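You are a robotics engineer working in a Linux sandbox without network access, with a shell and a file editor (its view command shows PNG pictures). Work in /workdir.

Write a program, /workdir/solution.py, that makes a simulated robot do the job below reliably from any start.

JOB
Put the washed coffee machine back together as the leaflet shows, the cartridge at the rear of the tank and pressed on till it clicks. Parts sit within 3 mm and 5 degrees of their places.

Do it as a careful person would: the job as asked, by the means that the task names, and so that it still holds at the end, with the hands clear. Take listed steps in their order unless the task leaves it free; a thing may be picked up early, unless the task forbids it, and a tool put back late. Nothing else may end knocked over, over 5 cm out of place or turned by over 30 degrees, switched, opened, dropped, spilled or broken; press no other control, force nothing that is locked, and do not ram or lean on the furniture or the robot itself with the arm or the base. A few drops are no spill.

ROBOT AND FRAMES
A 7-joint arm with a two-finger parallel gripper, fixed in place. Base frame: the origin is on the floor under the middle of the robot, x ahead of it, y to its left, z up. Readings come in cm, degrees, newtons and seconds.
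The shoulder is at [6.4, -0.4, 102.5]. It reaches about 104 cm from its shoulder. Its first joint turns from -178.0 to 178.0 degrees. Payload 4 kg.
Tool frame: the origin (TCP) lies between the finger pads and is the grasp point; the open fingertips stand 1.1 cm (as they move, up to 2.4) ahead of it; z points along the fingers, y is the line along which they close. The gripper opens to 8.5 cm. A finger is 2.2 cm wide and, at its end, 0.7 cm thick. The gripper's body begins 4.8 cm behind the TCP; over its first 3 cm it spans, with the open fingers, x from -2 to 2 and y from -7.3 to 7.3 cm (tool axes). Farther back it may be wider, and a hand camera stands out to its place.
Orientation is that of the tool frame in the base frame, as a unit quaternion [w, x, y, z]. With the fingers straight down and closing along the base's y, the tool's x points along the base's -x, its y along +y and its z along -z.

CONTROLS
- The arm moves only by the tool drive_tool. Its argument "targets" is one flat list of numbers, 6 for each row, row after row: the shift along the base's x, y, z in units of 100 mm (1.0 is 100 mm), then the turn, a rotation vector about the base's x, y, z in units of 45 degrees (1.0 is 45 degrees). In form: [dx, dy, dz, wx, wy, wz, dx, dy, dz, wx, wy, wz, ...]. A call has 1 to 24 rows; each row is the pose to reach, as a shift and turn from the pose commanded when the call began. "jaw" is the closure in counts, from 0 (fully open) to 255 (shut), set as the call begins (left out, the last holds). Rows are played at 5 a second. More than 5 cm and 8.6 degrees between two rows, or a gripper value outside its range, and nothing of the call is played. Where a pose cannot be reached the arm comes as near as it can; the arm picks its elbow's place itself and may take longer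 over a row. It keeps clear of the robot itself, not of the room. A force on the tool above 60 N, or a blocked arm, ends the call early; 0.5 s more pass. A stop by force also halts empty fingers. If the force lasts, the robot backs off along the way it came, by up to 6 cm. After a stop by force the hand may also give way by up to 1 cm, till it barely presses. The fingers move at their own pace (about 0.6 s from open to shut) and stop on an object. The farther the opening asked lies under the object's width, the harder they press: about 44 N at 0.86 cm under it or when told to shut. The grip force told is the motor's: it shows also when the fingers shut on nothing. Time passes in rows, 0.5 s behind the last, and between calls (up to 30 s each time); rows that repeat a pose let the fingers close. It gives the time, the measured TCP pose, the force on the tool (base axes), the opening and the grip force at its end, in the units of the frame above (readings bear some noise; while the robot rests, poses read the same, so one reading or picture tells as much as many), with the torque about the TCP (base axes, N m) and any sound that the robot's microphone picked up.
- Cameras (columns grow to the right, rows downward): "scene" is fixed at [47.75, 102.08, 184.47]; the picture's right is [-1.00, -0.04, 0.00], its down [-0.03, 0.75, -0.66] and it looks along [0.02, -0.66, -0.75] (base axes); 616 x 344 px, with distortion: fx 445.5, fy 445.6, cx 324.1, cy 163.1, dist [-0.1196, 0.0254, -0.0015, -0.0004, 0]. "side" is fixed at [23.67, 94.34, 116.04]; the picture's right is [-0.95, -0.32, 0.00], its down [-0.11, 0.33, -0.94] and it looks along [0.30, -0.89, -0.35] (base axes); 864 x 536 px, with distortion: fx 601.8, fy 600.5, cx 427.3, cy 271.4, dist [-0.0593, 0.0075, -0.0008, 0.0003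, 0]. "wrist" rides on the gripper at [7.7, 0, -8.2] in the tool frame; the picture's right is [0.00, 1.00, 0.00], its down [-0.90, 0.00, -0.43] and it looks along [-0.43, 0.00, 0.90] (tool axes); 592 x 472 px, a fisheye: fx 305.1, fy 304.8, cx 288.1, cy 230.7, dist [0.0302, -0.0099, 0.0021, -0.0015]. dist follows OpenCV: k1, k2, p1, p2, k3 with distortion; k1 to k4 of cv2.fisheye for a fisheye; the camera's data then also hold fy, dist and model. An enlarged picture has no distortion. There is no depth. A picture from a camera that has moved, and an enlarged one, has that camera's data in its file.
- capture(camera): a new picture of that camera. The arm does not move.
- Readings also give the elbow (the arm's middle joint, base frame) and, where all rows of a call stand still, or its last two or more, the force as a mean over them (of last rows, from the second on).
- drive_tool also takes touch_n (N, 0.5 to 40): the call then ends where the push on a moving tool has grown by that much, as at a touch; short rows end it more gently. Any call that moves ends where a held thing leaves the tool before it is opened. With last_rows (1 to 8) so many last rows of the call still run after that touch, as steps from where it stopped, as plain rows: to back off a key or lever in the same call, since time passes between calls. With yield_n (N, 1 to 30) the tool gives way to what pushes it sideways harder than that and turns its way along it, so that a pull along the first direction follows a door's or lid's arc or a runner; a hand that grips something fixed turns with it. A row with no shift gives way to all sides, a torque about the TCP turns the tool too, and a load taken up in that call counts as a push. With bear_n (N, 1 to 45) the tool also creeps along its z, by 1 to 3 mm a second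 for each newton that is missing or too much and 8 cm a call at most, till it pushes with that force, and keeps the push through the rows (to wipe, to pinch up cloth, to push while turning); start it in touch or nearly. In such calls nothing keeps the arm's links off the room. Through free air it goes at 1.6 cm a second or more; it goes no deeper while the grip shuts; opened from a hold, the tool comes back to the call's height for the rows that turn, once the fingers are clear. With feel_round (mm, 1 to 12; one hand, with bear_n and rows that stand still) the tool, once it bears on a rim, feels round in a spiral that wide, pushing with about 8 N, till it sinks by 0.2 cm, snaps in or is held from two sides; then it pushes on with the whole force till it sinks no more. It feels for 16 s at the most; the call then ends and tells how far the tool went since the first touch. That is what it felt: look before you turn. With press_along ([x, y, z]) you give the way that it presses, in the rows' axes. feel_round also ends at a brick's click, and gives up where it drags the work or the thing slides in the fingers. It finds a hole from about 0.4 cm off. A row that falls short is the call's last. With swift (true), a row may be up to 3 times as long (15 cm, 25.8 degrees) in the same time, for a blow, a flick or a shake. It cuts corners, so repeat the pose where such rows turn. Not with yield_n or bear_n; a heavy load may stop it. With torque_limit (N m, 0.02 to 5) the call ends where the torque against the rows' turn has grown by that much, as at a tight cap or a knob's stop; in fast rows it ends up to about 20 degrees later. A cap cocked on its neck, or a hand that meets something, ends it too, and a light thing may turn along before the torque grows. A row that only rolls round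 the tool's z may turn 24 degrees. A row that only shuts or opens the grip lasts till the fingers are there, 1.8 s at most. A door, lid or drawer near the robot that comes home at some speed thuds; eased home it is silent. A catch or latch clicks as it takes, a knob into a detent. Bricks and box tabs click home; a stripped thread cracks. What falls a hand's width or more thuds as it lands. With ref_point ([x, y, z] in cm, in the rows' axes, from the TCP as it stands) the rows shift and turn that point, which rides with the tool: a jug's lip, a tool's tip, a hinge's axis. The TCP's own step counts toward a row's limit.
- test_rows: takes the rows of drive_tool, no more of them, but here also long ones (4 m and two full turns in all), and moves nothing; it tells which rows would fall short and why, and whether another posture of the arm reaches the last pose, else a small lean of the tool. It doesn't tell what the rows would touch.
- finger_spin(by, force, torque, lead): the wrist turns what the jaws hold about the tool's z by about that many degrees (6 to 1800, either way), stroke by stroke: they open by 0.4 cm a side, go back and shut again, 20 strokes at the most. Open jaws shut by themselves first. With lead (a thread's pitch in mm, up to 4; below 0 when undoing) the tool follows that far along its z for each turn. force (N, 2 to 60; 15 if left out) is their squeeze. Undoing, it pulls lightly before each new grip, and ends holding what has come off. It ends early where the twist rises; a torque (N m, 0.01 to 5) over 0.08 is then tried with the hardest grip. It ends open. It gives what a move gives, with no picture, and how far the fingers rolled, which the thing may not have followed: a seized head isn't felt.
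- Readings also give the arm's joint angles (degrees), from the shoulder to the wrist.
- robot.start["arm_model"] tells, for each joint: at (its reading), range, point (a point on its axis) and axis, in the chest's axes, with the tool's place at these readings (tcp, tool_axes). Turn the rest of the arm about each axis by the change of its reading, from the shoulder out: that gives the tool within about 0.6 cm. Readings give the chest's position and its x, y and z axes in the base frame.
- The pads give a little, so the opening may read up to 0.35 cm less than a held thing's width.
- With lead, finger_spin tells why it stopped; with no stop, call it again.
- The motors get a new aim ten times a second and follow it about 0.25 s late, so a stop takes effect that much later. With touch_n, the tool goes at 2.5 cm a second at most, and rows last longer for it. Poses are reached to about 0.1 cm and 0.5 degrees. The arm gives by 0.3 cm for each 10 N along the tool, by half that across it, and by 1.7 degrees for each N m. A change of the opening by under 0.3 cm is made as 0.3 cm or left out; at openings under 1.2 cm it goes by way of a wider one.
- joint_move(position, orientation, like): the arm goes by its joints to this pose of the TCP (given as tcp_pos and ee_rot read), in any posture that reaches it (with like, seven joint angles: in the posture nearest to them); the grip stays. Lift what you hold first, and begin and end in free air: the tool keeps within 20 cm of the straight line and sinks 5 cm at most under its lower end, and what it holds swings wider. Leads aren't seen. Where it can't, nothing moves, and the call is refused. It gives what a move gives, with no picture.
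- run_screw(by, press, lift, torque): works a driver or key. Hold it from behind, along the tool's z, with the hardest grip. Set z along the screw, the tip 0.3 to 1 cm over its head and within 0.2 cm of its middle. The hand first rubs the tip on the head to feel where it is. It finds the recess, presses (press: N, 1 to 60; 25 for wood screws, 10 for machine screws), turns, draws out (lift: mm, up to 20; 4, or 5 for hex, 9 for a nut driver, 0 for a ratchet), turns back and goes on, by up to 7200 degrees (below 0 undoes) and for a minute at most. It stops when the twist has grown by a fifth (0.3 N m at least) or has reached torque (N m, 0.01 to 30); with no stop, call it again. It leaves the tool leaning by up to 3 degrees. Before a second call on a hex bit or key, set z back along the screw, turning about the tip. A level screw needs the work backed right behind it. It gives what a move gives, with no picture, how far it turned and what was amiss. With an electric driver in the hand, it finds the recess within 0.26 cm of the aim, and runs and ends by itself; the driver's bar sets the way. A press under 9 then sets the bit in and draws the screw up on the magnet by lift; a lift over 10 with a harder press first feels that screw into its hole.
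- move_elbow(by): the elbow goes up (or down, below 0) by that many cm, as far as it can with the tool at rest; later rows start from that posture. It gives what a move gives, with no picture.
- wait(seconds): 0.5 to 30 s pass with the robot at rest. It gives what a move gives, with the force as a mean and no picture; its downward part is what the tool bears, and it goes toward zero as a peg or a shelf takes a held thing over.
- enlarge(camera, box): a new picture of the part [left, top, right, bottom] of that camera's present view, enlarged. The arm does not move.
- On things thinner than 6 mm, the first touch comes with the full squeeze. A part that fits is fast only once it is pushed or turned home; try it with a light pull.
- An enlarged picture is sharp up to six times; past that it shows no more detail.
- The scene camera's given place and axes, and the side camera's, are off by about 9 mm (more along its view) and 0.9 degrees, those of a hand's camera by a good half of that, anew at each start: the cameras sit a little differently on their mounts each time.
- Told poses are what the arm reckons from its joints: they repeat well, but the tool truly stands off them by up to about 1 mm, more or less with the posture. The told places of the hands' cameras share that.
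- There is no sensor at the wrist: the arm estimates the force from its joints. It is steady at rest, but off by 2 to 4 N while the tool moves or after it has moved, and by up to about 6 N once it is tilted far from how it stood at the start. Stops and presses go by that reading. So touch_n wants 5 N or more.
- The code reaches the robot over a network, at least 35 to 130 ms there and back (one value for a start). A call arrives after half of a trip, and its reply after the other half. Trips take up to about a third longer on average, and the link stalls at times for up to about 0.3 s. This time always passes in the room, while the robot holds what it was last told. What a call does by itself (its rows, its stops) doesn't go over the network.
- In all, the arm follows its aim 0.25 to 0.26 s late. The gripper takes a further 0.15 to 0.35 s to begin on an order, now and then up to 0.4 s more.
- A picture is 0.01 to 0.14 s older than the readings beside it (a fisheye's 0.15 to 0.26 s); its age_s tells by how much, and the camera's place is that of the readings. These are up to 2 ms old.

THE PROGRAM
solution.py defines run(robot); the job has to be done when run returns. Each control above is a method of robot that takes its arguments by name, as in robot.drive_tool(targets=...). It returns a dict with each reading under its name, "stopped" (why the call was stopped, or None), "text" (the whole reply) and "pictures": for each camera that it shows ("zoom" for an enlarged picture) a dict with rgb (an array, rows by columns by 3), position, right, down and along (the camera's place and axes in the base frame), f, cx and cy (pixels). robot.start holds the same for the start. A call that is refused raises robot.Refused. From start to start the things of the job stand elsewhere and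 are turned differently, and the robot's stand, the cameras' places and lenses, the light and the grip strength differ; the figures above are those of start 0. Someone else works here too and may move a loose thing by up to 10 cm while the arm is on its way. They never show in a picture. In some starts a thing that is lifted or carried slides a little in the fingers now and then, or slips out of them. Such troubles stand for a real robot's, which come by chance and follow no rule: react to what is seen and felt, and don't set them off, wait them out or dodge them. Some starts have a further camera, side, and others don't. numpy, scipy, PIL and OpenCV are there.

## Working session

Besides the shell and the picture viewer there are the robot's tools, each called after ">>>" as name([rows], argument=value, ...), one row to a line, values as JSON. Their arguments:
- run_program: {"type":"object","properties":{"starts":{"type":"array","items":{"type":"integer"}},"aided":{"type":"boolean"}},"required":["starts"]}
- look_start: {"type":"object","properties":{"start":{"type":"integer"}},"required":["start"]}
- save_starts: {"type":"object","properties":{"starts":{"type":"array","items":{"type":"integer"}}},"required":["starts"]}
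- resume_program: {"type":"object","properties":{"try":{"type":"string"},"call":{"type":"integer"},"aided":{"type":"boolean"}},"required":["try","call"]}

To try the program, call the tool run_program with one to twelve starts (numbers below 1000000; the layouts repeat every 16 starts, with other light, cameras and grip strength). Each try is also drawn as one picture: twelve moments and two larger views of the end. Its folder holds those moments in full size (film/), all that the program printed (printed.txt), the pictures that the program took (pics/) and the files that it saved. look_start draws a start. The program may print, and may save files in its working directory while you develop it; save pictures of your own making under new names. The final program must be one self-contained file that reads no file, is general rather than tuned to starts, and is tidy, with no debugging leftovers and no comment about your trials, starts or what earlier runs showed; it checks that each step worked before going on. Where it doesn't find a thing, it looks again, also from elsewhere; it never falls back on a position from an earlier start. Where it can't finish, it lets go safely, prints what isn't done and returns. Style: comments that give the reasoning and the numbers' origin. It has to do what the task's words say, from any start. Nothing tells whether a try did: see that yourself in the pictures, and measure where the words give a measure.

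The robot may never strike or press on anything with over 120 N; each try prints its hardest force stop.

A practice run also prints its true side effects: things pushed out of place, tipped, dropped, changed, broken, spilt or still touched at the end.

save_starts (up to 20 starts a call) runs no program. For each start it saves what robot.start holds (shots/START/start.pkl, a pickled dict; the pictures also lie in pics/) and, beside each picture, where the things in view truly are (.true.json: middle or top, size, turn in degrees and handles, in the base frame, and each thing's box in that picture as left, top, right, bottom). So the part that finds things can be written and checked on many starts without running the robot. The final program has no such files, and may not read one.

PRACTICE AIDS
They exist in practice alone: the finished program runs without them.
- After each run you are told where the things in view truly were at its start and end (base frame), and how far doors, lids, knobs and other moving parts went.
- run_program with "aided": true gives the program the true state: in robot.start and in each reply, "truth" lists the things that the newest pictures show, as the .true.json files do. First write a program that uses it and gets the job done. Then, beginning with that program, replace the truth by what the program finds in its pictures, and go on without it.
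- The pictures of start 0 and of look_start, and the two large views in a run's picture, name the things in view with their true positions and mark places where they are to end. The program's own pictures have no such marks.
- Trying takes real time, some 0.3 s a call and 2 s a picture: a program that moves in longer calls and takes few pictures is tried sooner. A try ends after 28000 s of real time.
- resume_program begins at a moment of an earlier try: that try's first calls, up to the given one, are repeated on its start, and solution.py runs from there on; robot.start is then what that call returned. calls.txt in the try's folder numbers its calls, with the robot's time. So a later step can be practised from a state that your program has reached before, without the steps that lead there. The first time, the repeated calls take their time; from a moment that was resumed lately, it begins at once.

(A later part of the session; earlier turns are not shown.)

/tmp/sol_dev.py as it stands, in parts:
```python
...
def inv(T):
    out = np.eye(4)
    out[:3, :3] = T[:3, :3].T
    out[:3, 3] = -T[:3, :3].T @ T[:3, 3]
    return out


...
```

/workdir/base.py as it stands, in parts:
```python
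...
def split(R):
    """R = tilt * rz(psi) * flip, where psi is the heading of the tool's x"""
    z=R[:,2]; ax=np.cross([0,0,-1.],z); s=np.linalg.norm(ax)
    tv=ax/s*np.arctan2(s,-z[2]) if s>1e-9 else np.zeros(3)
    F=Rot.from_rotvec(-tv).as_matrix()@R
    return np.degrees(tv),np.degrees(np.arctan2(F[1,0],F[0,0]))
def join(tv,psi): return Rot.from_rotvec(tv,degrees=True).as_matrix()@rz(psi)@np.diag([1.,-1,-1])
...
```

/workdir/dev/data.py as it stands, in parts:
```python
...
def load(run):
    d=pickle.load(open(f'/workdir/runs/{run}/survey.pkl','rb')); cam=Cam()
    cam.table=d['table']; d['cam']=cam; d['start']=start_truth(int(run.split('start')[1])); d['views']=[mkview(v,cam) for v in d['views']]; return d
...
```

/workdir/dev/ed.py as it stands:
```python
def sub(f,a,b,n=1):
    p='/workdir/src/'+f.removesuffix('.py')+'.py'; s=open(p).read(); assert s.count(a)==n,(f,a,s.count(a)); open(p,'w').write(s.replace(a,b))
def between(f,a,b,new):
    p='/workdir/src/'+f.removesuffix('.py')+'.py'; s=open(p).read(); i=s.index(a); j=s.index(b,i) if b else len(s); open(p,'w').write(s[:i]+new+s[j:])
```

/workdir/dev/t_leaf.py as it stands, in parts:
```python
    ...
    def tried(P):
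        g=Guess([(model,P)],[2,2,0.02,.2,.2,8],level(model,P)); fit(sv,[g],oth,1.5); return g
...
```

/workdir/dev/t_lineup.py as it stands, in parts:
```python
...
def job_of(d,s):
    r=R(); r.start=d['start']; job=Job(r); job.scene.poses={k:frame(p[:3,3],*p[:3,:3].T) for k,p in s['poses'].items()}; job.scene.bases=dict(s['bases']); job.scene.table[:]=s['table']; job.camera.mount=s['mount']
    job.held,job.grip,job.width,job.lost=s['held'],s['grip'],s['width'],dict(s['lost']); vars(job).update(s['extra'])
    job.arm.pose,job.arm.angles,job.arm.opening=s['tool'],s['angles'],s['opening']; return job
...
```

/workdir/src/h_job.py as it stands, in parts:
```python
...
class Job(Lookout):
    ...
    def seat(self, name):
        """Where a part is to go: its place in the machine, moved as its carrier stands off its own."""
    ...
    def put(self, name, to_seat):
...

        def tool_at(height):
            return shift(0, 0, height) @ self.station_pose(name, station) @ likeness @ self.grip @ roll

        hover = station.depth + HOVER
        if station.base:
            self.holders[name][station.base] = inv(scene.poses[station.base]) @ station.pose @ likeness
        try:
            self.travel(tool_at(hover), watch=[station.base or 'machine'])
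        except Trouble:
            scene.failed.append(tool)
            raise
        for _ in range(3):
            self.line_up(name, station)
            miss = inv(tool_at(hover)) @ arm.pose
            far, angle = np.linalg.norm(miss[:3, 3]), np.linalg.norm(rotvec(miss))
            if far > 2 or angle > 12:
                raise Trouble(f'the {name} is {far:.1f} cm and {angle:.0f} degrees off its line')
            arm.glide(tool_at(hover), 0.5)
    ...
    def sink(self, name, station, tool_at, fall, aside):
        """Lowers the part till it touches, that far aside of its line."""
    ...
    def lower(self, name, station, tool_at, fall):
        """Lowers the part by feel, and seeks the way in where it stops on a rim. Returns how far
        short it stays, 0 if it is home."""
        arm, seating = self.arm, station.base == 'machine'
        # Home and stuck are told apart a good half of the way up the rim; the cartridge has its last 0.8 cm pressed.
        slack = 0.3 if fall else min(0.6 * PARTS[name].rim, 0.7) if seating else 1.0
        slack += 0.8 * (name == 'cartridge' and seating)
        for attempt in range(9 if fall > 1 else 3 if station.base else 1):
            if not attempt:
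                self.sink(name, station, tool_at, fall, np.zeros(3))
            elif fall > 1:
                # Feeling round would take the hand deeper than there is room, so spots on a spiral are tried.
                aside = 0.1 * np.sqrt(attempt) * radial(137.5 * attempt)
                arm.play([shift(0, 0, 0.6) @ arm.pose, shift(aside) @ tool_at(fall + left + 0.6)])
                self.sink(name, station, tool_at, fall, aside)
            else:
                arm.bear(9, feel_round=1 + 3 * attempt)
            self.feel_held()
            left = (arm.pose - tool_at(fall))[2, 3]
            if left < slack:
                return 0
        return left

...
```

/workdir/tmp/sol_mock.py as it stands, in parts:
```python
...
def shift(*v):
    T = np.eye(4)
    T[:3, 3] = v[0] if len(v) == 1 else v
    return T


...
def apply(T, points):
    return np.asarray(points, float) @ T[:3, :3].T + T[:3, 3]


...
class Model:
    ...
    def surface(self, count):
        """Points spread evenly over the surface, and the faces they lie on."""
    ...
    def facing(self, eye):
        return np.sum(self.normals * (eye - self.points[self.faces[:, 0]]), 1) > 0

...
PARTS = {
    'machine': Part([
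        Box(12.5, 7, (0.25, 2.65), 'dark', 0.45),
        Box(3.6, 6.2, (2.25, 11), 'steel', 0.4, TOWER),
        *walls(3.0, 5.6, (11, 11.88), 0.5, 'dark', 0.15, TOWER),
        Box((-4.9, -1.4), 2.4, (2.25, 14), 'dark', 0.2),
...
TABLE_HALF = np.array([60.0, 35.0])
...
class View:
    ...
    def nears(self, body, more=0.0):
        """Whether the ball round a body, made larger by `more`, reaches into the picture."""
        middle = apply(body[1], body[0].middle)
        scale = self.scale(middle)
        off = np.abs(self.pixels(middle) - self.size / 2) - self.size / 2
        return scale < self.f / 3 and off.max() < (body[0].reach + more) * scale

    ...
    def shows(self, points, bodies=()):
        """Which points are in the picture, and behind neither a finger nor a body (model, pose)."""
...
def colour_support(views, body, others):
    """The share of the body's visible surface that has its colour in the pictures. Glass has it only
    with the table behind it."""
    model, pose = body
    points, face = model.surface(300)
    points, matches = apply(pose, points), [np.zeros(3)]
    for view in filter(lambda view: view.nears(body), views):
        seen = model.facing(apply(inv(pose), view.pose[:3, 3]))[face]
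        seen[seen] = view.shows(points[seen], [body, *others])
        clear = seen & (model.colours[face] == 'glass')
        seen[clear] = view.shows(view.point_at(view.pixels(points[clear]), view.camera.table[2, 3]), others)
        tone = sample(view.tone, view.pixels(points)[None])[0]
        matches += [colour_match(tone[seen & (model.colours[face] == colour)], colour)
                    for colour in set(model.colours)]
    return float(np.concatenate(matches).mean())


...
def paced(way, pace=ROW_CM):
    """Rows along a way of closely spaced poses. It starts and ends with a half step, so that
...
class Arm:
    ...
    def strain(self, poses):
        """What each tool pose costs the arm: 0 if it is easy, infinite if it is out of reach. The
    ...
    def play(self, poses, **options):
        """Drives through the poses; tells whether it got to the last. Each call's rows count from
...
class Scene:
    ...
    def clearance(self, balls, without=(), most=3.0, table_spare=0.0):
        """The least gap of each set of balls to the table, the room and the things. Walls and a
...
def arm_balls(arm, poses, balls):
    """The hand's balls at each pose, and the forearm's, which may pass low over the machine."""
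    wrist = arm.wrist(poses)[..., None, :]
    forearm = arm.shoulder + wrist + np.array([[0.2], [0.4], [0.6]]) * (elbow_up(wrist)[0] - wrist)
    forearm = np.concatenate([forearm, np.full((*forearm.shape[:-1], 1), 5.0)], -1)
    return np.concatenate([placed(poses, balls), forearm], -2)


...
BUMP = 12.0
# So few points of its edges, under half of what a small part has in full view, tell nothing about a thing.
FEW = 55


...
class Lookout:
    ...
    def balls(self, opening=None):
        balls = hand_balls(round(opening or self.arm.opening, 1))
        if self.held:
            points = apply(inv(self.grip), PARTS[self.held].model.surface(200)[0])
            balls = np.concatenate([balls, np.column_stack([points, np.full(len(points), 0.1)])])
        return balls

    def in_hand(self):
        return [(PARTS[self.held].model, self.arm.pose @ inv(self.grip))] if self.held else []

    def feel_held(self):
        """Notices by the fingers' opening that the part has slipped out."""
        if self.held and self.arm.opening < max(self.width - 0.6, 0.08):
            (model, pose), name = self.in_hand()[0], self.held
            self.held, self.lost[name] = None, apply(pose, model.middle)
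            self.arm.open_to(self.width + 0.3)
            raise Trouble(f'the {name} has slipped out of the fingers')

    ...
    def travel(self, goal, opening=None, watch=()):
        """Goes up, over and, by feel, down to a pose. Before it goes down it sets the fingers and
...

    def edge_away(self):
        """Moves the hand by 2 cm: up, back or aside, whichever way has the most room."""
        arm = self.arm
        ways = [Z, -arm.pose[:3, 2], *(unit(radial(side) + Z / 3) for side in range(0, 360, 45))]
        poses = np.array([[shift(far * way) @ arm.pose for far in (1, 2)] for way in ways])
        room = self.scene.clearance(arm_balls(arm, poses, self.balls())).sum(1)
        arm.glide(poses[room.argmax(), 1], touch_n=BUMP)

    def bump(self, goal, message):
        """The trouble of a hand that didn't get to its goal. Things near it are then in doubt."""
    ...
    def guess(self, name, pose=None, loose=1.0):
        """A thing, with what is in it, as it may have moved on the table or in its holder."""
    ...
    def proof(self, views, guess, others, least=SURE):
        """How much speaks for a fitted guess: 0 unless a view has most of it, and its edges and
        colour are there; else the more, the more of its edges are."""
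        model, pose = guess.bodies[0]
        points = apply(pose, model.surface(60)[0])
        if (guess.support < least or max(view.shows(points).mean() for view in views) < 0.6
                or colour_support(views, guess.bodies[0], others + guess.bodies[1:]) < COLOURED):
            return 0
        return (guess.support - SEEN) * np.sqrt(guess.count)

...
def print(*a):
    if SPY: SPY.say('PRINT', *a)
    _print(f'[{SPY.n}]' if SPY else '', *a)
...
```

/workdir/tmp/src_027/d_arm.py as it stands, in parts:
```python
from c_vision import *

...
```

```bash
cd /workdir && cat src/f_plan.py; sed -n 90,241p src/a_geometry.py
```

```text
from e_scene import *


# ----------------------------------------------------------------------------------------
# Choosing grips. A part has to be held in a way that suits both where it lies and where it is
# to go. Where there is none, it is set down on the way and taken again.
# ----------------------------------------------------------------------------------------
# The open fingers stand this far off each side of a part: three times the camera's usual error.
# Where room is short, as in the machine, less has to do.
GAP, TIGHT_GAP = 0.5, 0.3
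# The hand comes in along its fingers from this far, where the camera sees past their tips.
APPROACH = 6.0
# How far the fingertips pass a site, how far it is off the pads' middle line, and the cost of that.
BITES = [(2.0, 0, 0), (1.3, 0, 0.1), (0.8, 0, 0.3), (0.5, 0, 0.7),
         (0.8, 0.5, 0.7), (0.8, -0.5, 0.7), (0.45, 0.6, 1.3), (0.45, -0.6, 1.3), (0.35, 0.8, 2.0), (0.35, -0.8, 2.0)]
# Setting a part down and taking it again costs as much as a poor grip.
REGRIP = 3.0
# Where the wrist camera sits and the way that it looks, in the tool's frame.
EYE, SIGHT = np.array([7.7, 0, -8.2]), np.array([-0.43, 0, 0.9])


def opened(width, gap=GAP):
    return min(round(width + 2 * gap, 1), FULL_OPENING)


def hands(openings):
    """The hand's balls for each of these openings."""
    return np.array([hand_balls(round(float(opening), 1)) for opening in openings])


@functools.lru_cache(maxsize=None)
def grips(name):
    """All the ways to hold a part: tool poses in its frame, their widths and their costs."""
    part, found = PARTS[name], []
    for site in part.sites:
        z = unit(np.cross(site.across, np.cross(-Z if abs(site.across[2]) < 0.9 else X, site.across)))
        poses, costs = zip(*[(frame(site.point, np.cross(y, z), y, z) @ turn(Y, lean)
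                              @ shift(side, 0, bite - fingertip(site.width)), site.cost + cost)
                             for y in (site.across, -site.across) for lean in range(0, 360, 10)
                             for bite, side, cost in BITES])
        poses, costs = np.array(poses), np.array(costs)
        # Nothing but the pads may touch the part, neither on the way in nor while they shut.
        for opening, back in [(site.width + 0.4, 0)] + [(opened(site.width), back) for back in (0, 1.5, 3, APPROACH)]:
            balls = placed(shift(0, 0, site.headroom) @ poses @ shift(0, 0, -back), hand_balls(round(opening, 1)))
            free = gaps_to(part.model, np.eye(4), balls, 0.3).min(-1) > (0.25 if back else 0.1)
            poses, costs = poses[free], costs[free]
        found.append((poses, np.full(len(poses), site.width), costs))
    return [np.concatenate(column) for column in zip(*found)]


class Station:
    """A place for a part, in its `base` or on the table; it comes in straight down by `depth`.
    `cost` holds what each grip (a column) costs there in each way that the hand may stand (a
    row). At first that is `extra` and the strain on the arm; `check` adds the nearness of other things.
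    With `tilts`, a choice of poses at that place, the part is left there to fall over."""

    def __init__(self, planner, pose, base=None, depth=0.0, extra=0.0, tilts=None):
        self.planner, self.pose, self.base, self.depth, self.tilts = planner, pose, base, depth, tilts
        self.approach, self.gap = (APPROACH / 2, TIGHT_GAP) if base == 'machine' else (APPROACH, planner.gap)
        if base == 'block' and planner.name == 'scoop':
            # Its bowl, 2.4 cm wider than its handle, has to slide down between the fingers.
            self.gap += 1.2
        falls = np.arange(0, planner.part.fall + 0.1, 0.5) if base else [0]
        likenesses = planner.part.likenesses()
        if planner.name == 'pipe' and not base:
            # Its ends are alike, so where it lies either may become its top.
            likenesses = [*likenesses, *(shift(2 * planner.part.model.middle) @ turn(X, 180) @ likenesses)]
        self.ways = [(shift(0, 0, fall) @ pose @ tilt @ likeness, roll, fall) for tilt in tilts or [np.eye(4)]
                     for likeness in likenesses for roll in planner.rolls for fall in falls]
        self.seated = np.array([fall == 0 for _, _, fall in self.ways])
        tools = np.array([self.tool(way, slice(None)) for way in range(len(self.ways))])
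        _, _, up = np.moveaxis(tools[..., 2, :3], -1, 0)
        tips = tools[..., 2, 3] + up * fingertip(planner.widths) - 1.1 * np.abs(tools[..., 2, 0])
        likely = (up < 0.1) & (tips > planner.scene.height + 0.1)
        tools, arm = tools[likely], planner.arm
        self.cost = np.full(likely.shape, np.inf, np.float32)
        # An upright hand sees and feels best, and a camera that looks up can't line a part up with its holder.
        blind = np.maximum(angle_between(tools[:, :3, :3] @ SIGHT, -Z) - 65, 0) * bool(base)
        self.cost[likely] = (np.max([arm.strain(poses) for poses in (tools, *self.ends(tools))], 0) + (blind / 15) ** 2
                             + (angle_between(tools[:, :3, 2], -Z) / 60) ** 2 + shunning(tools, planner.scene.failed))
        self.cost += np.array([[(roll / 6) ** 2 + 0.7 * fall + extra] for _, roll, fall in self.ways])
        self.checked = ~np.isfinite(self.cost).any(0)

    def tool(self, way, grip):
        pose, roll, _ = self.ways[way]
        return pose @ self.planner.grips[grip] @ shift(0, 0, 1.5) @ turn(X, roll) @ shift(0, 0, -1.5)

    def ends(self, tools):
        """Where the hand is, clear of the station, without the part and with it."""
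        return tools @ shift(0, 0, -self.approach), shift(0, 0, self.depth + 1.2) @ tools

    def check(self, chosen):
        planner = self.planner
        ways, columns = np.nonzero(np.isfinite(self.cost[:, chosen]))
        columns = chosen[columns]
        tools = np.array([self.tool(way, grip) for way, grip in zip(ways, columns)])
        shut, wide = hands(planner.widths[columns]), hands(opened(w, self.gap) for w in planner.widths[columns])
        back, above = self.ends(tools)
        gaps = np.full(len(tools), 1.5)
        for poses, balls in ((tools, wide), (tools, shut), (tools @ shift(0, 0, -2), wide), (back, wide),
                             (shift(0, 0, self.depth / 2) @ tools, shut), (above, shut)):
            free = gaps > 0.2
            # The table is flat and its height is known well, so the hand may go nearer to it.
            gaps[free] = np.minimum(gaps[free], planner.scene.clearance(
                arm_balls(planner.arm, poses[free], balls[free]), [planner.name], 1.5, table_spare=0.6))
        # A part that slides the last of the way must not land on the hand.
        falling = ~self.seated[ways]
        if falling.any():
            after = np.array([inv(pose) @ shift(0, 0, fall) for pose, _, fall in self.ways])[ways[falling]] @ tools[falling]
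            room = np.min([gaps_to(planner.part.model, np.eye(4), placed(after @ shift(0, 0, -out), wide[falling]), 1).min(-1)
                           for out in (0, 1.5, 3)], 0)
            gaps[falling] *= room > 0.15
        self.cost[ways, columns] += np.where(gaps > 0.2, 2 * (1 - gaps / 1.5) ** 2, np.inf)
        if self.base and len(ways):
            # The camera should see the part as it waits over its holder; its line of sight is a row of balls.
            middle = apply(self.pose, planner.part.model.middle) + (self.depth + 1.2) * Z
            sight = np.linspace(placed(above, np.array([[*EYE, 0.3]]))[:, 0], [*middle, 0.3], 30, axis=1)
            self.cost[ways, columns] += 2.5 * (planner.scene.clearance(sight, [planner.name], 0.5) < 0)
        self.checked[chosen] = True


class Planner:
    """Finds the cheapest way to get a part to its seat, from where it lies or, with `held` (the
    tool's pose in its frame, and the width), from the hand."""

    def __init__(self, arm, scene, name, held=None):
        self.arm, self.scene, self.name, self.part, self.held = arm, scene, name, PARTS[name], held
        self.grips, self.widths, self.costs = grips(name)
        self.block = scene.poses.get('block')
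        if held:
            self.grips, self.widths, self.costs = (
                np.concatenate([[own], rest]) for own, rest in zip((*held, 0), grips(name)))

    def next_step(self, seat, to_seat=True):
        """The station that the hand goes to next, the part's pose and the tool's there, and the
        grip's width. Without `to_seat` the part is set down on the way in any case."""
        for self.total, self.path in self.plans(seat, to_seat):
            if self.path:
                station, grip = self.path[0]
                way = np.where(station.seated | bool(self.held), station.cost[:, grip], np.inf).argmin()
                if not station.base:
                    station.pose = station.ways[way][0]
                return station, station.ways[way][0], station.tool(way, grip), self.widths[grip], self.grips[grip]
        raise NoGrip(f'no grip gets the {self.name} to its place')

    def plans(self, seat, to_seat):
        """The best plan by ever more daring means; its steps are None where there is none."""
        # Rolling the hand about its x gains reach, but the part has to tip as it is taken or let go.
        for self.gap, self.rolls in ((GAP, [0]), (TIGHT_GAP, [0, -2, 2]), (GAP, [0, -4, 4, -8, 8, -14, 14])):
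            start = None if self.held else self.present()
            goal = Station(self, seat, 'machine', self.part.depth)
            best = self.cheapest(start, goal, []) if to_seat else (np.inf, None)
            if best[0] > 2.5 * REGRIP:
                best = min(best, self.cheapest(start, goal, self.stopovers(), to_seat), key=lambda plan: plan[0])
            yield best
        # A part that has fallen over may be beyond that. It is then set down on an edge, as nearly
        # the right way up as the hand can bring it, and falls the rest of the way.
        part, self.rolls = self.part, [0]
        down = -part.rests[0][2, :3] @ part.likenesses()[:, :3, :3]
        fallen = 180 if self.held else angle_between(down @ start.pose[:3, :3].T, -Z).min()
        for spot, _, _ in sorted(self.free_spots(), key=lambda place: -place[1])[:1]:
            for tilt in np.arange(15, fallen - 10, 15):
                tilts = [part.grounded(turn(Z, yaw) @ part.rests[0] @ turn(radial(side), tilt))
                         for yaw in range(0, 360, 45) for side in (range(0, 360, 45) if part.turns else [90])]
                yield self.cheapest(start, Station(self, shift(spot), tilts=tilts), [])

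    def present(self):
        base = self.scene.bases.get(self.name)
        return Station(self, self.scene.poses[self.name], base, {'machine': self.part.depth, 'block': BLOCK_DEPTH}.get(base, 0))

    def free_spots(self):
        """The four best free places on the table in easy reach, each with the room that there is round
        it and what it is worse by than the first."""
        scene, part = self.scene, self.part
        x, y = np.meshgrid(np.arange(-46, 47, 2.0), np.arange(-28, 15, 2.0))
        spots = apply(scene.table, np.column_stack([x.ravel(), y.ravel(), np.ones(x.size)]))
        radius = np.linalg.norm(spots[:, :2] - self.arm.shoulder[:2], axis=1)
        room = np.full(len(spots), 14.0)
        for model, pose in scene.bodies(without=[self.name]):
            room = np.minimum(room, gaps_to(model, pose, np.column_stack([spots, 0 * radius]), 14))
        # The longer a part is carried, the likelier it is to slip on the way.
        here = scene.poses.get(self.name, self.arm.pose)
        carried = sum(np.linalg.norm(spots[:, :2] - pose[:2, 3], axis=1) for pose in (here, scene.poses['machine']))
        # If it slips near the table's front edge, it may roll over that.
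        inland = np.minimum(y.ravel() + TABLE_HALF[1], 18)
        merit = np.where(room > np.linalg.norm(part.model.half[:2]) + 2.5,
                         np.minimum(room, 10) + inland / 2 - np.abs(radius - 50) / 3 - carried / 6, -np.inf)
        found, most = [], merit.max()
        while len(found) < 4 and np.isfinite(merit.max()):
            best = merit.argmax()
            found.append((spots[best] - Z, room[best], (most - merit[best]) / 4))
            merit[np.linalg.norm(spots - spots[best], axis=1) < 12] = -np.inf
        return found

    def stopovers(self):
        """The part's steady rests on the free spots, and the hole in the block that suits it."""
        scene, part, stations = self.scene, self.part, []
        for (spot, room, worse), rest in itertools.product(self.free_spots(), part.rests[:part.steady]):
            turns = part.turns if abs(rest[2, 2]) > 0.99 else 1
            if room > np.abs(apply(rest, part.model.points)[:, :2]).max() + 2.5:
                stations += [Station(self, shift(spot) @ turn(Z, yaw) @ rest, extra=worse)
                             for yaw in (np.arange(0, 360 / turns, 45) if turns else [0])]
        if self.name in BLOCK_HOLES and 'block' in scene.poses:
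            stations += [Station(self, scene.poses['block'] @ BLOCK_HOLES[self.name] @ turn(Z, yaw), 'block', BLOCK_DEPTH)
                         for yaw in (range(0, 360, 30) if part.turns else [0])]
        return stations

    def cheapest(self, start, goal, stopovers, to_seat=True):
        """The cost and the (station, grip) steps of the best plan with up to two stopovers. Plans
        are made on what is known, and what they rely on is then checked, till one holds."""
        stations = [goal, *stopovers] + [start] * (not self.held)
        first = np.where(np.arange(len(self.grips)) == 0, 0, np.inf)

        def rows(station):
            # Unchecked grips are expected to cost a little more, or all would be checked in turn.
            return np.array([station.cost.min(0), station.cost[station.seated].min(0)]) + 0.7 * ~station.checked

        put, take = table = np.stack([rows(station) for station in stations], 1)
        between = slice(1, 1 + len(stopovers))
        while True:
            # onward[n][s, g]: the cost from bringing the part to station s in grip g, with n stopovers left.
            onward = []
            left = np.r_[0, np.full(len(stopovers), np.inf)]
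            for _ in range(3):
                onward.append(put[:len(left)] + self.costs + left[:, None])
                left[1:] = REGRIP + (take[between] + onward[-1].min(0)).min(1)
            if not to_seat:
                onward[-1][0] = np.inf
            path, through = [], []
            here, taking = start, (first if self.held else take[-1])
            total = np.min(taking + onward[-1].min(0))
            if not np.isfinite(total):
                return np.inf, None
            for ahead in onward[::-1]:
                costs = taking + ahead
                index, grip = np.unravel_index(costs.argmin(), costs.shape)
                for station in filter(None, (here, stations[index])):
                    path.append((station, grip))
                    through.append(costs[index])
                here, taking = stations[index], take[index]
                if here is goal:
                    break
            if all(station.checked[grip] for station, grip in path):
                return total, path
            for (station, grip), costs in zip(path, through):
                if not station.checked[grip]:
                    order = np.argsort(costs)
                    station.check(order[~station.checked[order] & np.isfinite(costs[order])][:16])
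                    table[:, stations.index(station)] = rows(station)
        # Three steps to a quarter circle follow a rounded edge within 3 % of its radius.
        c, s = np.cos(np.pi / 6), 0.5
        ball = np.array([(1, 0, 0), (0, 1, 0), (0, 0, 1), (c, s, 0), (s, c, 0), (c, 0, s), (s, 0, c),
                         (0, c, s), (0, s, c), unit([1, 1, 1])] if self.radius else [(0, 0, 0)], float)
        corners = self.half - self.radius + self.radius * ball
        points = (signs[:, None] * corners).reshape(-1, 3)
        faces = ConvexHull(points).simplices
        a, b, c = points[faces.T]
        inward = np.sum(np.cross(b - a, c - a) * a, 1) < 0
        faces[inward] = faces[inward, ::-1]
        return apply(self.place, points), faces

    def distance(self, points):
        q = np.abs(apply(inv(self.place), points)) - self.half + self.radius
        return np.linalg.norm(np.maximum(q, 0), axis=-1) + np.minimum(q.max(-1), 0) - self.radius


class Lathe:
    """A turned shape: a closed outline of (radius, height) pairs, counter-clockwise."""

    def __init__(self, outline, colour=None, place=np.eye(4)):
        self.outline, self.colour, self.place = np.array(outline, float), colour, place

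    def mesh(self, n=32):
        a = np.arange(n) * 2 * np.pi / n
        r, z = self.outline.T[:, :, None]
        points = np.stack([r * np.cos(a), r * np.sin(a), z + 0 * a], -1).reshape(-1, 3)
        index = np.arange(len(points)).reshape(-1, n)
        index = np.where(r == 0, index[:, :1], index)
        p, q = index, np.roll(index, -1, 1)
        s, t = np.roll(p, -1, 0), np.roll(q, -1, 0)
        faces = np.concatenate([np.stack([p, q, t], -1), np.stack([p, t, s], -1)]).reshape(-1, 3)
        return apply(self.place, points), faces[np.all(faces != np.roll(faces, 1, 1), 1)]

    def distance(self, points):
        local = apply(inv(self.place), points)
        r, z = np.hypot(local[..., 0], local[..., 1]), local[..., 2]
        nearest, inside = np.full(r.shape, np.inf), np.zeros(r.shape, bool)
        for (r0, z0), (r1, z1) in zip(self.outline, np.roll(self.outline, -1, 0)):
            if r0 == r1 == 0:
                continue
            dr, dz = r1 - r0, z1 - z0
            u = np.clip(((r - r0) * dr + (z - z0) * dz) / (dr * dr + dz * dz), 0, 1)
            nearest = np.minimum(nearest, np.hypot(r - r0 - u * dr, z - z0 - u * dz))
            if dz:
                inside ^= ((z0 > z) != (z1 > z)) & (r < r0 + (z - z0) * dr / dz)
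        return np.where(inside, -nearest, nearest)


def rod(radius, z0, z1, colour=None, bevel=0.0, place=np.eye(4)):
    side = [(radius - bevel, z0), (radius, z0 + bevel), (radius, z1 - bevel), (radius - bevel, z1)]
    return Lathe([(0, z0)] + (side if bevel else side[1:3]) + [(0, z1)], colour, place)


def ring(inner, outer, z0, z1, colour=None, place=np.eye(4)):
    return Lathe([(inner, z0), (outer, z0), (outer, z1), (inner, z1)], colour, place)


def along(a, b):
    """A frame at a whose z points to b, for two points with the same y."""
    d = np.subtract(b, a)
    return shift(a) @ turn(Y, np.degrees(np.arctan2(d[0], d[2])))


def walls(x, y, z, thickness, colour=None, radius=0.0, place=np.eye(4)):
    """Four walls round a rectangle of the inner half widths x and y."""
    return ([Box(x + thickness, (s * y, s * (y + thickness)), z, colour, radius, place) for s in (-1, 1)]
            + [Box((s * x, s * (x + thickness)), y + radius, z, colour, radius, place) for s in (-1, 1)])


class Model:
    """A thing made of solids. `hull`, if given, stands for it in the distance function."""

    def __init__(self, solids, hull=None):
        self.hull = hull or solids
        points, faces, colours, count = [], [], [], 0
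        for solid in solids:
            p, f = solid.mesh()
            points.append(p)
            faces.append(f + count)
            colours += [solid.colour] * len(f)
            count += len(p)
        self.points, self.faces = np.concatenate(points), np.concatenate(faces)
        self.colours = np.array(colours)
        a, b, c = self.points[self.faces.T]
        self.normals = unit(np.cross(b - a, c - a))
        self.areas = np.linalg.norm(np.cross(b - a, c - a), axis=1) / 2
        outer = self.points if hull is None else np.concatenate([solid.mesh()[0] for solid in hull])
        low, high = outer.min(0), outer.max(0)
        self.middle, self.half = (low + high) / 2, (high - low) / 2
        self.reach = np.linalg.norm(self.points - self.middle, axis=1).max()
        # Every edge of a closed mesh occurs twice, so sorting pairs up its two faces.
        pairs = np.sort(np.stack([self.faces, np.roll(self.faces, -1, 1)], -1).reshape(-1, 2), 1)
        order = np.lexsort(pairs.T)
        edges, sides = pairs[order[::2]], (order // 3).reshape(-1, 2)
        bend = np.sum(self.normals[sides[:, 0]] * self.normals[sides[:, 1]], 1)
        self.edges, self.sides = edges[bend < 0.9999], sides[bend < 0.9999]
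        # On white, a chamfer's creases are too faint to be seen.
        self.sharp = bend[bend < 0.9999] < np.cos(np.radians(np.where(self.colours[self.sides[:, 0]] == 'white', 60, 40)))

    def distance(self, points):
        return np.min([solid.distance(points) for solid in self.hull], 0)

    def surface(self, count):
        """Points spread evenly over the surface, and the faces they lie on."""
        face = np.searchsorted(np.cumsum(self.areas), (np.arange(count) + 0.5) / count * self.areas.sum())
        # Multiples of two irrational numbers fill a triangle more evenly than random ones.
        u = np.arange(count)[:, None] * [0.7548777, 0.5698403] % 1
        u = np.where(u.sum(1, keepdims=True) > 1, 1 - u, u)
        a, b, c = self.points[self.faces[face].T]
        return a + u[:, :1] * (b - a) + u[:, 1:] * (c - a), face

    def facing(self, eye):
        return np.sum(self.normals * (eye - self.points[self.faces[:, 0]]), 1) > 0

    def hides(self, eye, points, slack=0.03):
        """Which points lie behind this thing by more than the slack, seen from the eye."""
        rays = points - eye
        length = np.linalg.norm(rays, axis=1)
        u = np.clip(rays @ (self.middle - eye) / length ** 2, 0, 1)
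        near = np.linalg.norm(eye + u[:, None] * rays - self.middle, axis=1) < self.reach
        out = np.zeros(len(points), bool)
        if near.any():
            # Written in a triangle's three corner rays, a ray that passes through it has three
            # positive weights, and their sum is its length in units of the way to the triangle.
            corners = self.points[self.faces[self.facing(eye)]] - eye
            corners = corners[np.abs(np.linalg.det(corners)) > 1e-9]
            inverse = np.linalg.inv(corners).transpose(2, 1, 0).astype(np.float32)
            w = [rays[near].astype(np.float32) @ m for m in inverse]
            out[near] = np.any((w[0] > 0) & (w[1] > 0) & (w[2] > 0)
                               & (w[0] + w[1] + w[2] > 1 + slack / length[near, None]), 1)
        return out

    def contour(self, eye, spacing):
        """Points on the outlines and sharp edges seen from the eye. With each come the edge's
        direction, the way across it that leads off its visible face, and that face."""
        front = self.facing(eye)[self.sides]
        drawn = np.flatnonzero((front[:, 0] != front[:, 1]) | (self.sharp & front.all(1)))
        a, b = self.points[self.edges[drawn].T]
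        # Edges are measured as the eye sees them, so those seen end-on get few points.
        length = np.linalg.norm(np.cross(b - a, unit((a + b) / 2 - eye)), axis=1)
        ends = np.cumsum(length)
        s = np.arange(spacing / 2, ends[-1], spacing)
        k = np.searchsorted(ends, s)
        u = 1 - (ends[k] - s) / length[k]
        points, tangent, edge = a[k] + u[:, None] * (b - a)[k], unit(b - a)[k], drawn[k]
        face = self.sides[edge, np.where(front[edge, 0], 0, 1)]
        out = unit(np.cross(tangent, points - eye))
        out *= np.sign(np.sum(out * (points - self.points[self.faces[face]].mean(1)), 1))[:, None]
        seen = ~self.hides(eye, points + 0.01 * out)
        return dict(points=points[seen], tangent=tangent[seen], out=out[seen], face=face[seen],
                    outline=~front[edge[seen]].all(1), edge=edge[seen], u=u[seen])
```

```bash
cd /workdir/dev && cat > /tmp/e1.py <<'EOF'
from ed import *
sub('c_vision','''    """The share of the body's visible surface that has its colour in the pictures. Glass has it only
    with the table behind it."""
    model, pose = body
    points, face = model.surface(300)
    points, matches = apply(pose, points), [np.zeros(3)]
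    for view in filter(lambda view: view.nears(body), views):
        seen = model.facing(apply(inv(pose), view.pose[:3, 3]))[face]
''','''    """The share of the body's visible surface that has its colour in the pictures. Glass has it only
    with the table behind it, and steel only where it mirrors what is above."""
    model, pose = body
    points, face = model.surface(300)
    points, normals, matches = apply(pose, points), model.normals[face] @ pose[:3, :3].T, [np.zeros(3)]
    for view in filter(lambda view: view.nears(body), views):
        rays = points - view.pose[:3, 3]
        slant = np.sum(rays * normals, 1)
        seen = (slant < 0) & ((model.colours[face] != 'steel') | (rays[:, 2] > 2 * slant * normals[:, 2]))
''')
sub('g_look','''        if (guess.support < least or max(view.shows(points).mean() for view in views) < 0.6
''','''        on_table = np.all(np.abs(apply(inv(self.scene.table), points.mean(0))[:2]) < TABLE_HALF - 1)
        if (guess.support < least or not on_table or max(view.shows(points).mean() for view in views) < 0.6
''')
sub('g_look','''        """How much speaks for a fitted guess: 0 unless a view has most of it, and its edges and
        colour are there; else the more, the more of its edges are."""''','''        """How much speaks for a fitted guess: 0 unless it is over the table, a view has most of it, and
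        its edges and colour are there; else the more, the more of its edges are."""''')
EOF
PYTHONPATH=. python3 /tmp/e1.py && python3 t_p1115.py
```

```text
[151] sup 0.54 n 17 col 0.57 [39.35 49.04 74.  ]
   tone [[-0.327, -0.014, 0.119], [-0.032, -0.027, -0.017], [0.043, 0.076, 0.084]]
[151, 155, 159] sup 0.66 n 110 col 0.72 [39.13 49.22 74.  ]
   rank [0, 6, 10] 150
[168, 171, 174] sup 0.69 n 96 col 0.84 [39.35 49.08 74.  ]
   rank [0, 3, 7] 146
[155] sup 0.61 n 47 col 0.59 [39.26 49.26 74.  ]
   tone [[-0.381, -0.297, -0.271], [-0.009, -0.0, 0.007], [-0.005, 0.005, 0.021]]
[159] sup 0.70 n 46 col 0.67 [39.36 48.77 74.  ]
   tone [[-0.464, -0.328, -0.166], [-0.008, -0.002, 0.006], [-0.01, -0.002, 0.009]]
[162] sup 0.77 n 53 col 0.67 [39.37 49.06 74.  ]
   tone [[-0.663, -0.496, -0.34], [-0.021, -0.007, 0.004], [-0.007, 0.006, 0.028]]
[168] sup 0.51 n 17 col 0.57 [39.4  49.04 74.  ]
   tone [[-0.289, -0.046, 0.389], [-0.035, -0.027, -0.018], [0.052, 0.086, 0.091]]
[171] sup 0.57 n 40 col 0.67 [39.33 49.1  74.  ]
   tone [[-0.281, -0.245, -0.208], [-0.004, 0.002, 0.008], [-0.003, 0.003, 0.01]]
[174] sup 0.66 n 39 col 0.64 [39.37 49.02 74.  ]
   tone [[-0.693, -0.565, -0.432], [-0.024, -0.01, -0.0], [-0.003, 0.008, 0.022]]
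[[ 60.3 -21.3   0.6]
 [ 60.3  -9.6   0.6]]
0.5622953244955609 306 0.8107560811371639
```

```bash
cd /workdir/dev && ls; cat t_lineup.py | head -40; cat t_falls.py; cat ../mocks; cat ../dv
```

```text
carry.py
data.py
dims.py
dropnear.py
dropper.py
e1.py
ed.py
ends.py
errs.py
fit2.pkl
fit3.pkl
fit3.py
fitdims.py
grip_rect.py
inhand.py
leaf.py
leaflets.pkl
mem.sh
mock.py
ov.py
overlay0.py
resume.py
room.py
show.py
shuffle.py
spy.py
t_any.py
t_any2.py
t_arm.py
t_arm2.py
t_blk.py
t_blk2.py
t_cart.py
t_col.py
t_count.py
t_dbg.py
t_dist.py
t_drop.py
t_edges.py
t_ends.py
t_faint.py
t_falls.py
t_far.py
t_find.py
t_fit.py
t_fk.py
t_grain.py
t_held.py
t_held2.py
t_held3.py
t_hist.py
t_leaf.py
t_leaf2.py
t_lean.py
t_lens.py
t_lens2.py
t_light.py
t_lineup.py
t_m.py
t_map.py
t_margin.py
t_mount.py
t_mount2.py
t_neigh.py
t_nogrip.py
t_p1115.py
t_pads.py
t_pads2.py
t_pads3.py
t_plan.py
t_press.py
t_route.py
t_sc15.py
t_scoopmap.py
t_scoopview.py
t_search.py
t_stack.py
t_sup.py
t_survey.py
t_table.py
t_tank.py
t_track.py
t_true.py
t_why.py
t_why2.py
truthpose.py
util.py
verd.py
x_pads.py
x_survey.py
"""relative error (held part vs machine) at line-ups, with variants of the machine's z give"""
from t_route import *
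import re
def job_of(d,s):
    r=R(); r.start=d['start']; job=Job(r); job.scene.poses={k:frame(p[:3,3],*p[:3,:3].T) for k,p in s['poses'].items()}; job.scene.bases=dict(s['bases']); job.scene.table[:]=s['table']; job.camera.mount=s['mount']
    job.held,job.grip,job.width,job.lost=s['held'],s['grip'],s['width'],dict(s['lost']); vars(job).update(s['extra'])
    job.arm.pose,job.arm.angles,job.arm.opening=s['tool'],s['angles'],s['opening']; return job
if __name__=='__main__':
  rows=[]
  for run in sorted(glob.glob('/workdir/runs/01[67]_*')+glob.glob('/workdir/runs/02*')):
    if not os.path.exists(run+'/shots.pkl'): continue
    d=pickle.load(open(run+'/shots.pkl','rb')); L=open(run+'/log.txt').read().split('\n')
    ns=[int(L[i+1].split('view')[1]) for i,l in enumerate(L) if '> line_up' in l and 'view' in L[i+1] and any('refit machine' in x for x in L[i:i+30])]
    for n in ns:
        v,s,nx=getview(d,n)
        if not s['held'] or 'coffee machine' not in s['fresh']: continue
        T={TRUTH_NAMES.get(k):t for k,t in s['things'].items() if k in s['fresh']}
        if s['held'] not in T: continue
        job=job_of(d,s); v.camera=job.camera; name=s['held']
        if np.linalg.norm((job.in_hand()[0][1]-job.seat(name))[:2,3])>1.5: continue
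        job.grip=nx['grip'] if nx['held']==name else s['grip']
        model,pose=job.in_hand()[0]; eh=apply(pose,model.middle)-T[name]['centre']
        M=shift(T['machine']['centre'])@turn(Z,T['machine']['yaw'])@shift(-PARTS['machine'].model.middle-[0,0.2,-0.125])
        out=[]
        for gz,gt in ((0,0),(0.02,0),(0.1,0),(0.1,0.3)):
            g=job.guess('machine',loose=0.5); g.give[2]=gz; g.give[3:5]=gt
            g=refine([v],g,job.others('machine'),0.35)
            em=apply(g.pose,PARTS[name].seat[:3,3]+model.middle)-apply(M,PARTS[name].seat[:3,3]+model.middle)
            out.append(eh-em)
        slant=angle_between(v.pose[:3,2],-Z)
        rows.append((slant,name,run.split('/')[-1],n,np.array(out)))
  pickle.dump(rows,open('/workdir/tmp/lineup.pkl','wb'))
  for lo,hi in ((0,25),(25,40),(40,55),(55,70),(70,120)):
    E=np.array([r[4] for r in rows if lo<=r[0]<hi])
    if len(E): print(lo,hi,len(E),'xy rms',np.sqrt((E[...,:2]**2).sum(-1).mean(0)),'p90',np.percentile(np.linalg.norm(E[...,:2],axis=-1),90,axis=0),'z',E[...,2].mean(0),E[...,2].std(0))
"""where slipped parts came to rest, against where the hand was"""
from t_lineup import *
for run in sorted(glob.glob('/workdir/runs/01[67]_*')+glob.glob('/workdir/runs/02[3-9]_*')+glob.glob('/workdir/runs/03*')):
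    if not os.path.exists(run+'/shots.pkl'): continue
    L=open(run+'/log.txt').read().split('\n'); ev=[(int(l[1:5]),re.search('the (.*) has slipped',l)[1]) for l in L if 'PRINT' in l and 'slipped' in l]
    if not ev: continue
    d=pickle.load(open(run+'/shots.pkl','rb'))
    for n,name in ev:
        prev=[s for s in d['shots'] if s['n']<n and s['held']==name]
        if not prev: continue
        l=[l for l in L if re.match(r'.{14} *\. drive',l) and int(l[1:5])<=n][-1]; tcp=np.array(re.search(r' \[([-0-9. ]*)\] F',l)[1].split(),float)
        T=inv(prev[-1]['table']); after=[t['centre'] for s in d['shots'] if s['n']>n for k,t in s['things'].items() if k in s['fresh'] and TRUTH_NAMES.get(k)==name]
        a=apply(T,tcp); b=apply(T,after[0]) if after else np.full(3,np.nan)
        print(run[-13:],f'{name:11} hand h {a[2]:4.0f} from edge {a[1]+35:3.0f} | moved {np.linalg.norm((b-a)[:2]):4.0f} z {b[2]:4.1f}',flush=True)
#!/bin/sh
# mocks FROM TO : kinematic mock on these seeds (>=100 shuffled), summary in tmp/mocks.txt
cd /workdir; python3 build.py dev/truthpose.py dev/spy.py >/dev/null; cp solution.py tmp/sol_mock.py
seq $1 $2 | SOL=/workdir/tmp/sol_mock.py OMP_NUM_THREADS=1 xargs -P 2 -I{} sh -c 'python3 dev/mock.py {} 2>&1 | grep -vE "^\[[0-9]+\] *$|cpu|together again" | sort | uniq -c | sort -k2 | cut -c1-150 | tail -5 | sed "s/^/{}: /"; grep -q "Trying\|Stopping\|Trace" tmp/mock{}/log.txt || rm -f tmp/mock{}/shots.pkl' > tmp/mocks.txt
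#!/bin/sh
cd /workdir && python3 build.py dev/truthpose.py dev/spy.py
```

```bash
cd /workdir/dev && cat > t_inland.py <<'EOF'
"""how far from the table's edges things are at the start (after the survey)"""
from t_lineup import *
seen=set()
for run in sorted(glob.glob('/workdir/runs/02[3-9]_*'),reverse=True):
    if not os.path.exists(run+'/shots.pkl'): continue
    k=int(run.split('start')[1])%16
    if k in seen: continue
    d=pickle.load(open(run+'/shots.pkl','rb'))
    s=next((s for s in d['shots'] if len(s['poses'])>=16),None)
    if s is None: continue
    seen.add(k); T=inv(s['table']); out=[]
    for n,p in s['poses'].items():
        m=apply(T@p,PARTS[n].model.surface(60)[0]).mean(0); e=(TABLE_HALF-np.abs(m[:2])).min()
        out.append((e,n))
    print(k,' '.join(f'{n}:{e:.0f}' for e,n in sorted(out)[:7]), '| machine %.0f'%[e for e,n in out if n=='machine'][0],flush=True)
EOF
python3 t_inland.py; python3 t_falls.py
```

```text
15 scoop:1 basket:5 block:11 tube:12 pipe:12 jug lid:13 basket lid:14 | machine 33
14 cartridge:4 scoop:5 basket:7 bracket:9 tank lid:13 block:16 tube:17 | machine 25
13 pipe:6 block:7 tube:7 bracket:9 basket:9 tank lid:10 leaflet:14 | machine 23
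12 scoop:4 pipe:7 block:7 tube:7 bracket:8 outlet arm:9 basket:9 | machine 24
11 basket:7 bracket:8 scoop:8 outlet arm:9 basket lid:11 pipe:11 block:11 | machine 30
10 block:8 tube:8 bracket:8 mesh:9 pipe:9 basket:11 cartridge:15 | machine 26
9 outlet arm:4 basket:8 bracket:9 mesh:10 jug lid:12 block:13 pipe:13 | machine 24
7 outlet arm:3 basket:4 bracket:7 scoop:8 block:9 tube:9 pipe:9 | machine 24
6 block:6 tube:6 basket:6 pipe:6 outlet arm:8 scoop:9 bracket:10 | machine 24
3 scoop:2 block:6 tube:6 pipe:7 basket:7 bracket:7 outlet arm:14 | machine 31
8 basket:5 scoop:6 cartridge:7 bracket:9 mesh:9 pipe:11 block:12 | machine 26
5 block:7 tube:7 pipe:8 basket:9 outlet arm:9 mesh:11 bracket:13 | machine 26
2 scoop:6 basket:7 outlet arm:9 bracket:9 cartridge:10 basket lid:14 block:17 | machine 26
4 block:8 basket:8 tube:8 pipe:8 bracket:9 cartridge:11 outlet arm:12 | machine 29
1 basket:7 bracket:8 block:10 tube:10 pipe:10 outlet arm:11 basket lid:12 | machine 25
0 bracket:7 basket:8 outlet arm:10 block:10 tube:10 pipe:10 jug lid:14 | machine 26
ns/016_start1 cartridge   hand h   24 from edge  17 | moved   38 z  1.3
ns/016_start1 cartridge   hand h   30 from edge  47 | moved    5 z  1.3
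ns/016_start1 jug         hand h   24 from edge  26 | moved    4 z  4.0
ns/016_start1 basket lid  hand h   28 from edge  12 | moved    9 z  1.9
ns/016_start7 pipe        hand h   35 from edge   9 | moved   25 z  0.7
s/017_start11 tank        hand h   29 from edge  29 | moved    1 z  5.0
s/017_start11 scoop       hand h   34 from edge  11 | moved   33 z -73.3
s/017_start12 tank        hand h   28 from edge  31 | moved    2 z  5.1
s/017_start12 tank lid    hand h   32 from edge  19 | moved    4 z  1.3
s/017_start12 basket      hand h   19 from edge   5 | moved    4 z  3.1
023_start1009 jug         hand h   23 from edge  30 | moved    3 z  4.0
023_start1015 cartridge   hand h   11 from edge  14 | moved   11 z  1.3
023_start1023 basket lid  hand h   13 from edge  22 | moved    1 z  1.9
023_start1027 tank        hand h   26 from edge  34 | moved    3 z  5.0
023_start1030 jug         hand h   24 from edge  32 | moved    4 z  3.9
023_start1034 jug lid     hand h    9 from edge  33 | moved    1 z  1.1
024_start1041 tank lid    hand h   24 from edge  27 | moved    3 z  1.2
024_start1041 basket lid  hand h   12 from edge  16 | moved    2 z  1.9
024_start1041 scoop       hand h    9 from edge   9 | moved   38 z -69.0
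025_start1042 tank        hand h   14 from edge  47 | moved    0 z  5.0
025_start1043 bracket     hand h   12 from edge   7 | moved    5 z  1.2
025_start1044 jug         hand h   16 from edge  32 | moved    2 z  4.1
025_start1047 cartridge   hand h   11 from edge  14 | moved    8 z  1.4
025_start1047 jug lid     hand h    8 from edge  34 | moved    0 z  1.2
025_start1049 cartridge   hand h   24 from edge  42 | moved   11 z  1.2
025_start1055 cartridge   hand h   15 from edge  22 | moved    2 z  4.5
028_start1110 tank        hand h   23 from edge  41 | moved    2 z  5.0
028_start1110 tank        hand h   12 from edge  15 | moved    6 z  5.0
028_start1111 cartridge   hand h   11 from edge  14 | moved    1 z  1.2
028_start1111 tank lid    hand h   23 from edge  21 | moved    4 z  1.1
028_start1111 outlet arm  hand h   16 from edge   3 | moved   13 z -73.0
028_start1114 cartridge   hand h   14 from edge  25 | moved    4 z  1.3
028_start1114 bracket     hand h   20 from edge  12 | moved    3 z  1.4
028_start1115 pipe        hand h   38 from edge  24 | moved    0 z  5.8
028_start1116 tank        hand h   27 from edge  31 | moved    6 z  5.0
028_start1117 outlet arm  hand h   24 from edge  29 | moved    9 z  1.2
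028_start1117 outlet arm  hand h   24 from edge  19 | moved   12 z  1.1
```

```bash
cd /workdir/dev && cat > /tmp/e1.py <<'EOF'
from ed import *
sub('g_look','''        on_table = np.all(np.abs(apply(inv(self.scene.table), points.mean(0))[:2]) < TABLE_HALF - 1)
''','''        # A rod is easily taken to be where the table's own edge runs.
        on_table = np.all(np.abs(apply(inv(self.scene.table), points)[:, :2]) < TABLE_HALF - 1.3, 1).any()
''')
EOF
PYTHONPATH=. python3 /tmp/e1.py; sed -i 's/m=apply(T@p,PARTS\[n\].model.surface(60)\[0\]).mean(0); e=(TABLE_HALF-np.abs(m\[:2\])).min()/m=apply(T@p,PARTS[n].model.surface(60)[0]); e=(TABLE_HALF-np.abs(m[:,:2])).min(1).max()/; s/{e:.0f}/{e:.1f}/; s/\[:7\]/[:3]/' t_inland.py; python3 t_inland.py
```

```text
15 scoop:5.5 basket:9.8 tube:12.6 | machine 35
14 scoop:7.1 cartridge:9.0 basket:11.2 | machine 32
13 pipe:6.4 tube:7.9 block:10.2 | machine 31
12 scoop:6.3 pipe:7.3 tube:8.4 | machine 31
11 scoop:9.6 basket:10.8 pipe:11.3 | machine 35
10 tube:9.2 pipe:9.7 block:11.3 | machine 33
9 outlet arm:5.6 basket:12.1 mesh:12.7 | machine 33
7 outlet arm:4.1 basket:8.2 scoop:9.1 | machine 32
6 tube:6.8 pipe:7.0 block:8.8 | machine 31
3 pipe:7.3 tube:7.4 scoop:7.8 | machine 34
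8 scoop:8.4 cartridge:9.1 basket:9.8 | machine 35
5 pipe:8.4 tube:8.6 block:10.6 | machine 33
2 scoop:9.2 basket:11.9 bracket:13.4 | machine 34
4 tube:8.9 pipe:8.9 block:10.9 | machine 35
1 pipe:10.6 tube:11.1 basket:11.9 | machine 33
0 pipe:10.6 tube:11.1 outlet arm:11.1 | machine 34
```

```bash
cd /workdir/dev && cat > /tmp/e1.py <<'EOF'
from ed import *
sub('h_job','''        for attempt in range(9 if fall > 1 else 3 if station.base else 1):
            if not attempt:
                self.sink(name, station, tool_at, fall, np.zeros(3))
            elif fall > 1:
                # Feeling round would take the hand deeper than there is room, so spots on a spiral are tried.
''','''        # Feeling round may take the hand deeper than there is room, or drag the jug round on its plate.
        # Then single spots on a spiral are tried.
        pokes = fall > 1 or (seating and name in ('jug lid', 'tube'))
        for attempt in range(9 if pokes else 3 if station.base else 1):
            if not attempt:
                self.sink(name, station, tool_at, fall, np.zeros(3))
            elif pokes:
''')
sub('h_job','''        try:
            self.travel(tool_at(hover), watch=[station.base or 'machine'])
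''','''        self.come_inland(station.pose)
        try:
            self.travel(tool_at(hover), watch=[station.base or 'machine'])
''')
sub('g_look','''    def edge_away(self):''','''    def come_inland(self, bound_for):
        """Draws the held part away from the table's front edge before it is raised, as it could fall to the
        floor there if it slipped. It goes as far and as low as there is room, but not past its goal."""
        arm, table, (model, pose) = self.arm, self.scene.table, self.in_hand()[0]
        here, there = (apply(inv(table) @ place, model.middle) for place in (pose, bound_for))
        steps, best = np.arange(0, min(there[1], INLAND - TABLE_HALF[1]) - here[1]), (1.5, None)
        for side, climb in itertools.product((0, -0.6, 0.6, -1.2, 1.2), (0.15, 0.5, 1)) if len(steps) else ():
            way = np.array([shift(far * table[:3, :3] @ (side, 1, climb)) @ arm.pose for far in steps])
            gaps = self.scene.clearance(arm_balls(arm, way, self.balls()))
            count = np.argmin([*(gaps > np.minimum(2.5, gaps[0] - 0.1 + 0.1 * steps)) & (arm.strain(way) < 3), False])
            merit = (count - 1) * (1 - 0.4 * climb - 0.1 * abs(side - np.sign(there[0] - here[0])))
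            best = max(best, (merit, way[:count]), key=lambda choice: choice[0])
        if best[1] is not None:
            arm.play(paced(best[1], 2.0), touch_n=BUMP)
            self.feel_held()
            if arm.stopped:
                raise self.bump(best[1][-1], f'the {self.held} met something')

    def edge_away(self):''')
sub('g_look','''FEW = 55
''','''FEW = 55
''')
sub('f_plan','''inland = np.minimum(y.ravel() + TABLE_HALF[1], 18)''','''inland = np.minimum(y.ravel() + TABLE_HALF[1], INLAND)''')
sub('f_plan','''        # If it slips near the table's front edge, it may roll over that.
''','')
sub('f_plan','''# Where the wrist camera sits''','''# A part that slips nearer than this (cm) to the table's front edge may bounce or roll over it.
INLAND = 18.0
# Where the wrist camera sits''')
EOF
PYTHONPATH=. python3 /tmp/e1.py; cat > t_come.py <<'EOF'
"""what come_inland would do at the logged takes"""
from t_lineup import *
seen=set()
for run in sorted(glob.glob('/workdir/runs/02[5-9]_*'),reverse=True):
    if not os.path.exists(run+'/shots.pkl'): continue
    k=int(run.split('start')[1])%16
    if k in seen or k not in map(int,sys.argv[1:]): continue
    seen.add(k); d=pickle.load(open(run+'/shots.pkl','rb')); last=None; out=[]
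    for s in d['shots']:
        if s['held'] and s['held']!=last:
            job=job_of(d,s); name=s['held']; got=[]
            job.arm.play=lambda poses,**o: got.append(poses) or True
            job.feel_held=lambda: None; job.arm.stopped=None
            T=inv(job.scene.table); m=apply(T@job.in_hand()[0][1],PARTS[name].model.middle)
            job.come_inland(job.seat(name))
            if m[1]+35<16:
                mv=T[:3,:3]@(got[0][-1]-job.arm.pose)[:3,3] if got else np.zeros(3)
                out.append(f'{name} e{m[1]+35:.0f}>{m[1]+35+mv[1]:.0f} x{mv[0]:.0f} up{mv[2]:.0f}')
        last=s['held']
    print(k,' | '.join(out),flush=True)
EOF
python3 t_come.py 7 9 3 15 0 6 12
```

```text
15 pipe e12>17 x6 up1 | tube e11>17 x7 up1 | basket e5>17 x-7 up2 | basket lid e14>17 x-4 up0 | scoop e2>18 x19 up8 | scoop e11>17 x7 up1 | scoop e11>17 x7 up1 | scoop e12>18 x7 up1 | outlet arm e15>18 x-4 up0
12 pipe e7>18 x13 up2 | tube e7>17 x12 up2 | bracket e8>17 x11 up9 | basket e9>18 x-5 up1 | scoop e5>5 x0 up0 | scoop e8>16 x5 up1 | outlet arm e8>8 x0 up0
9 pipe e13>18 x6 up1 | jug lid e14>18 x-5 up1 | tube e13>18 x6 up1 | bracket e9>16 x4 up1 | basket e8>18 x-12 up2 | mesh e10>10 x0 up0 | scoop e13>17 x2 up1 | outlet arm e4>17 x8 up13
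7 cartridge e16>18 x2 up0 | pipe e9>17 x10 up1 | tube e9>17 x10 up1 | bracket e7>14 x-0 up1 | basket e4>17 x0 up2 | scoop e8>12 x-5 up1 | scoop e9>17 x5 up1 | outlet arm e3>13 x12 up2
6 tank e15>15 x0 up0 | pipe e6>17 x13 up2 | tube e6>18 x14 up2 | bracket e10>10 x0 up0 | basket e6>17 x0 up2 | scoop e10>17 x-8 up1 | scoop e6>17 x7 up2 | outlet arm e8>13 x-6 up5
3 tank e8>17 x11 up1 | pipe e7>18 x13 up2 | tube e6>17 x13 up2 | bracket e7>9 x1 up0 | basket e7>17 x-6 up2 | scoop e3>17 x17 up7 | scoop e6>18 x14 up2 | outlet arm e14>17 x-4 up0
```

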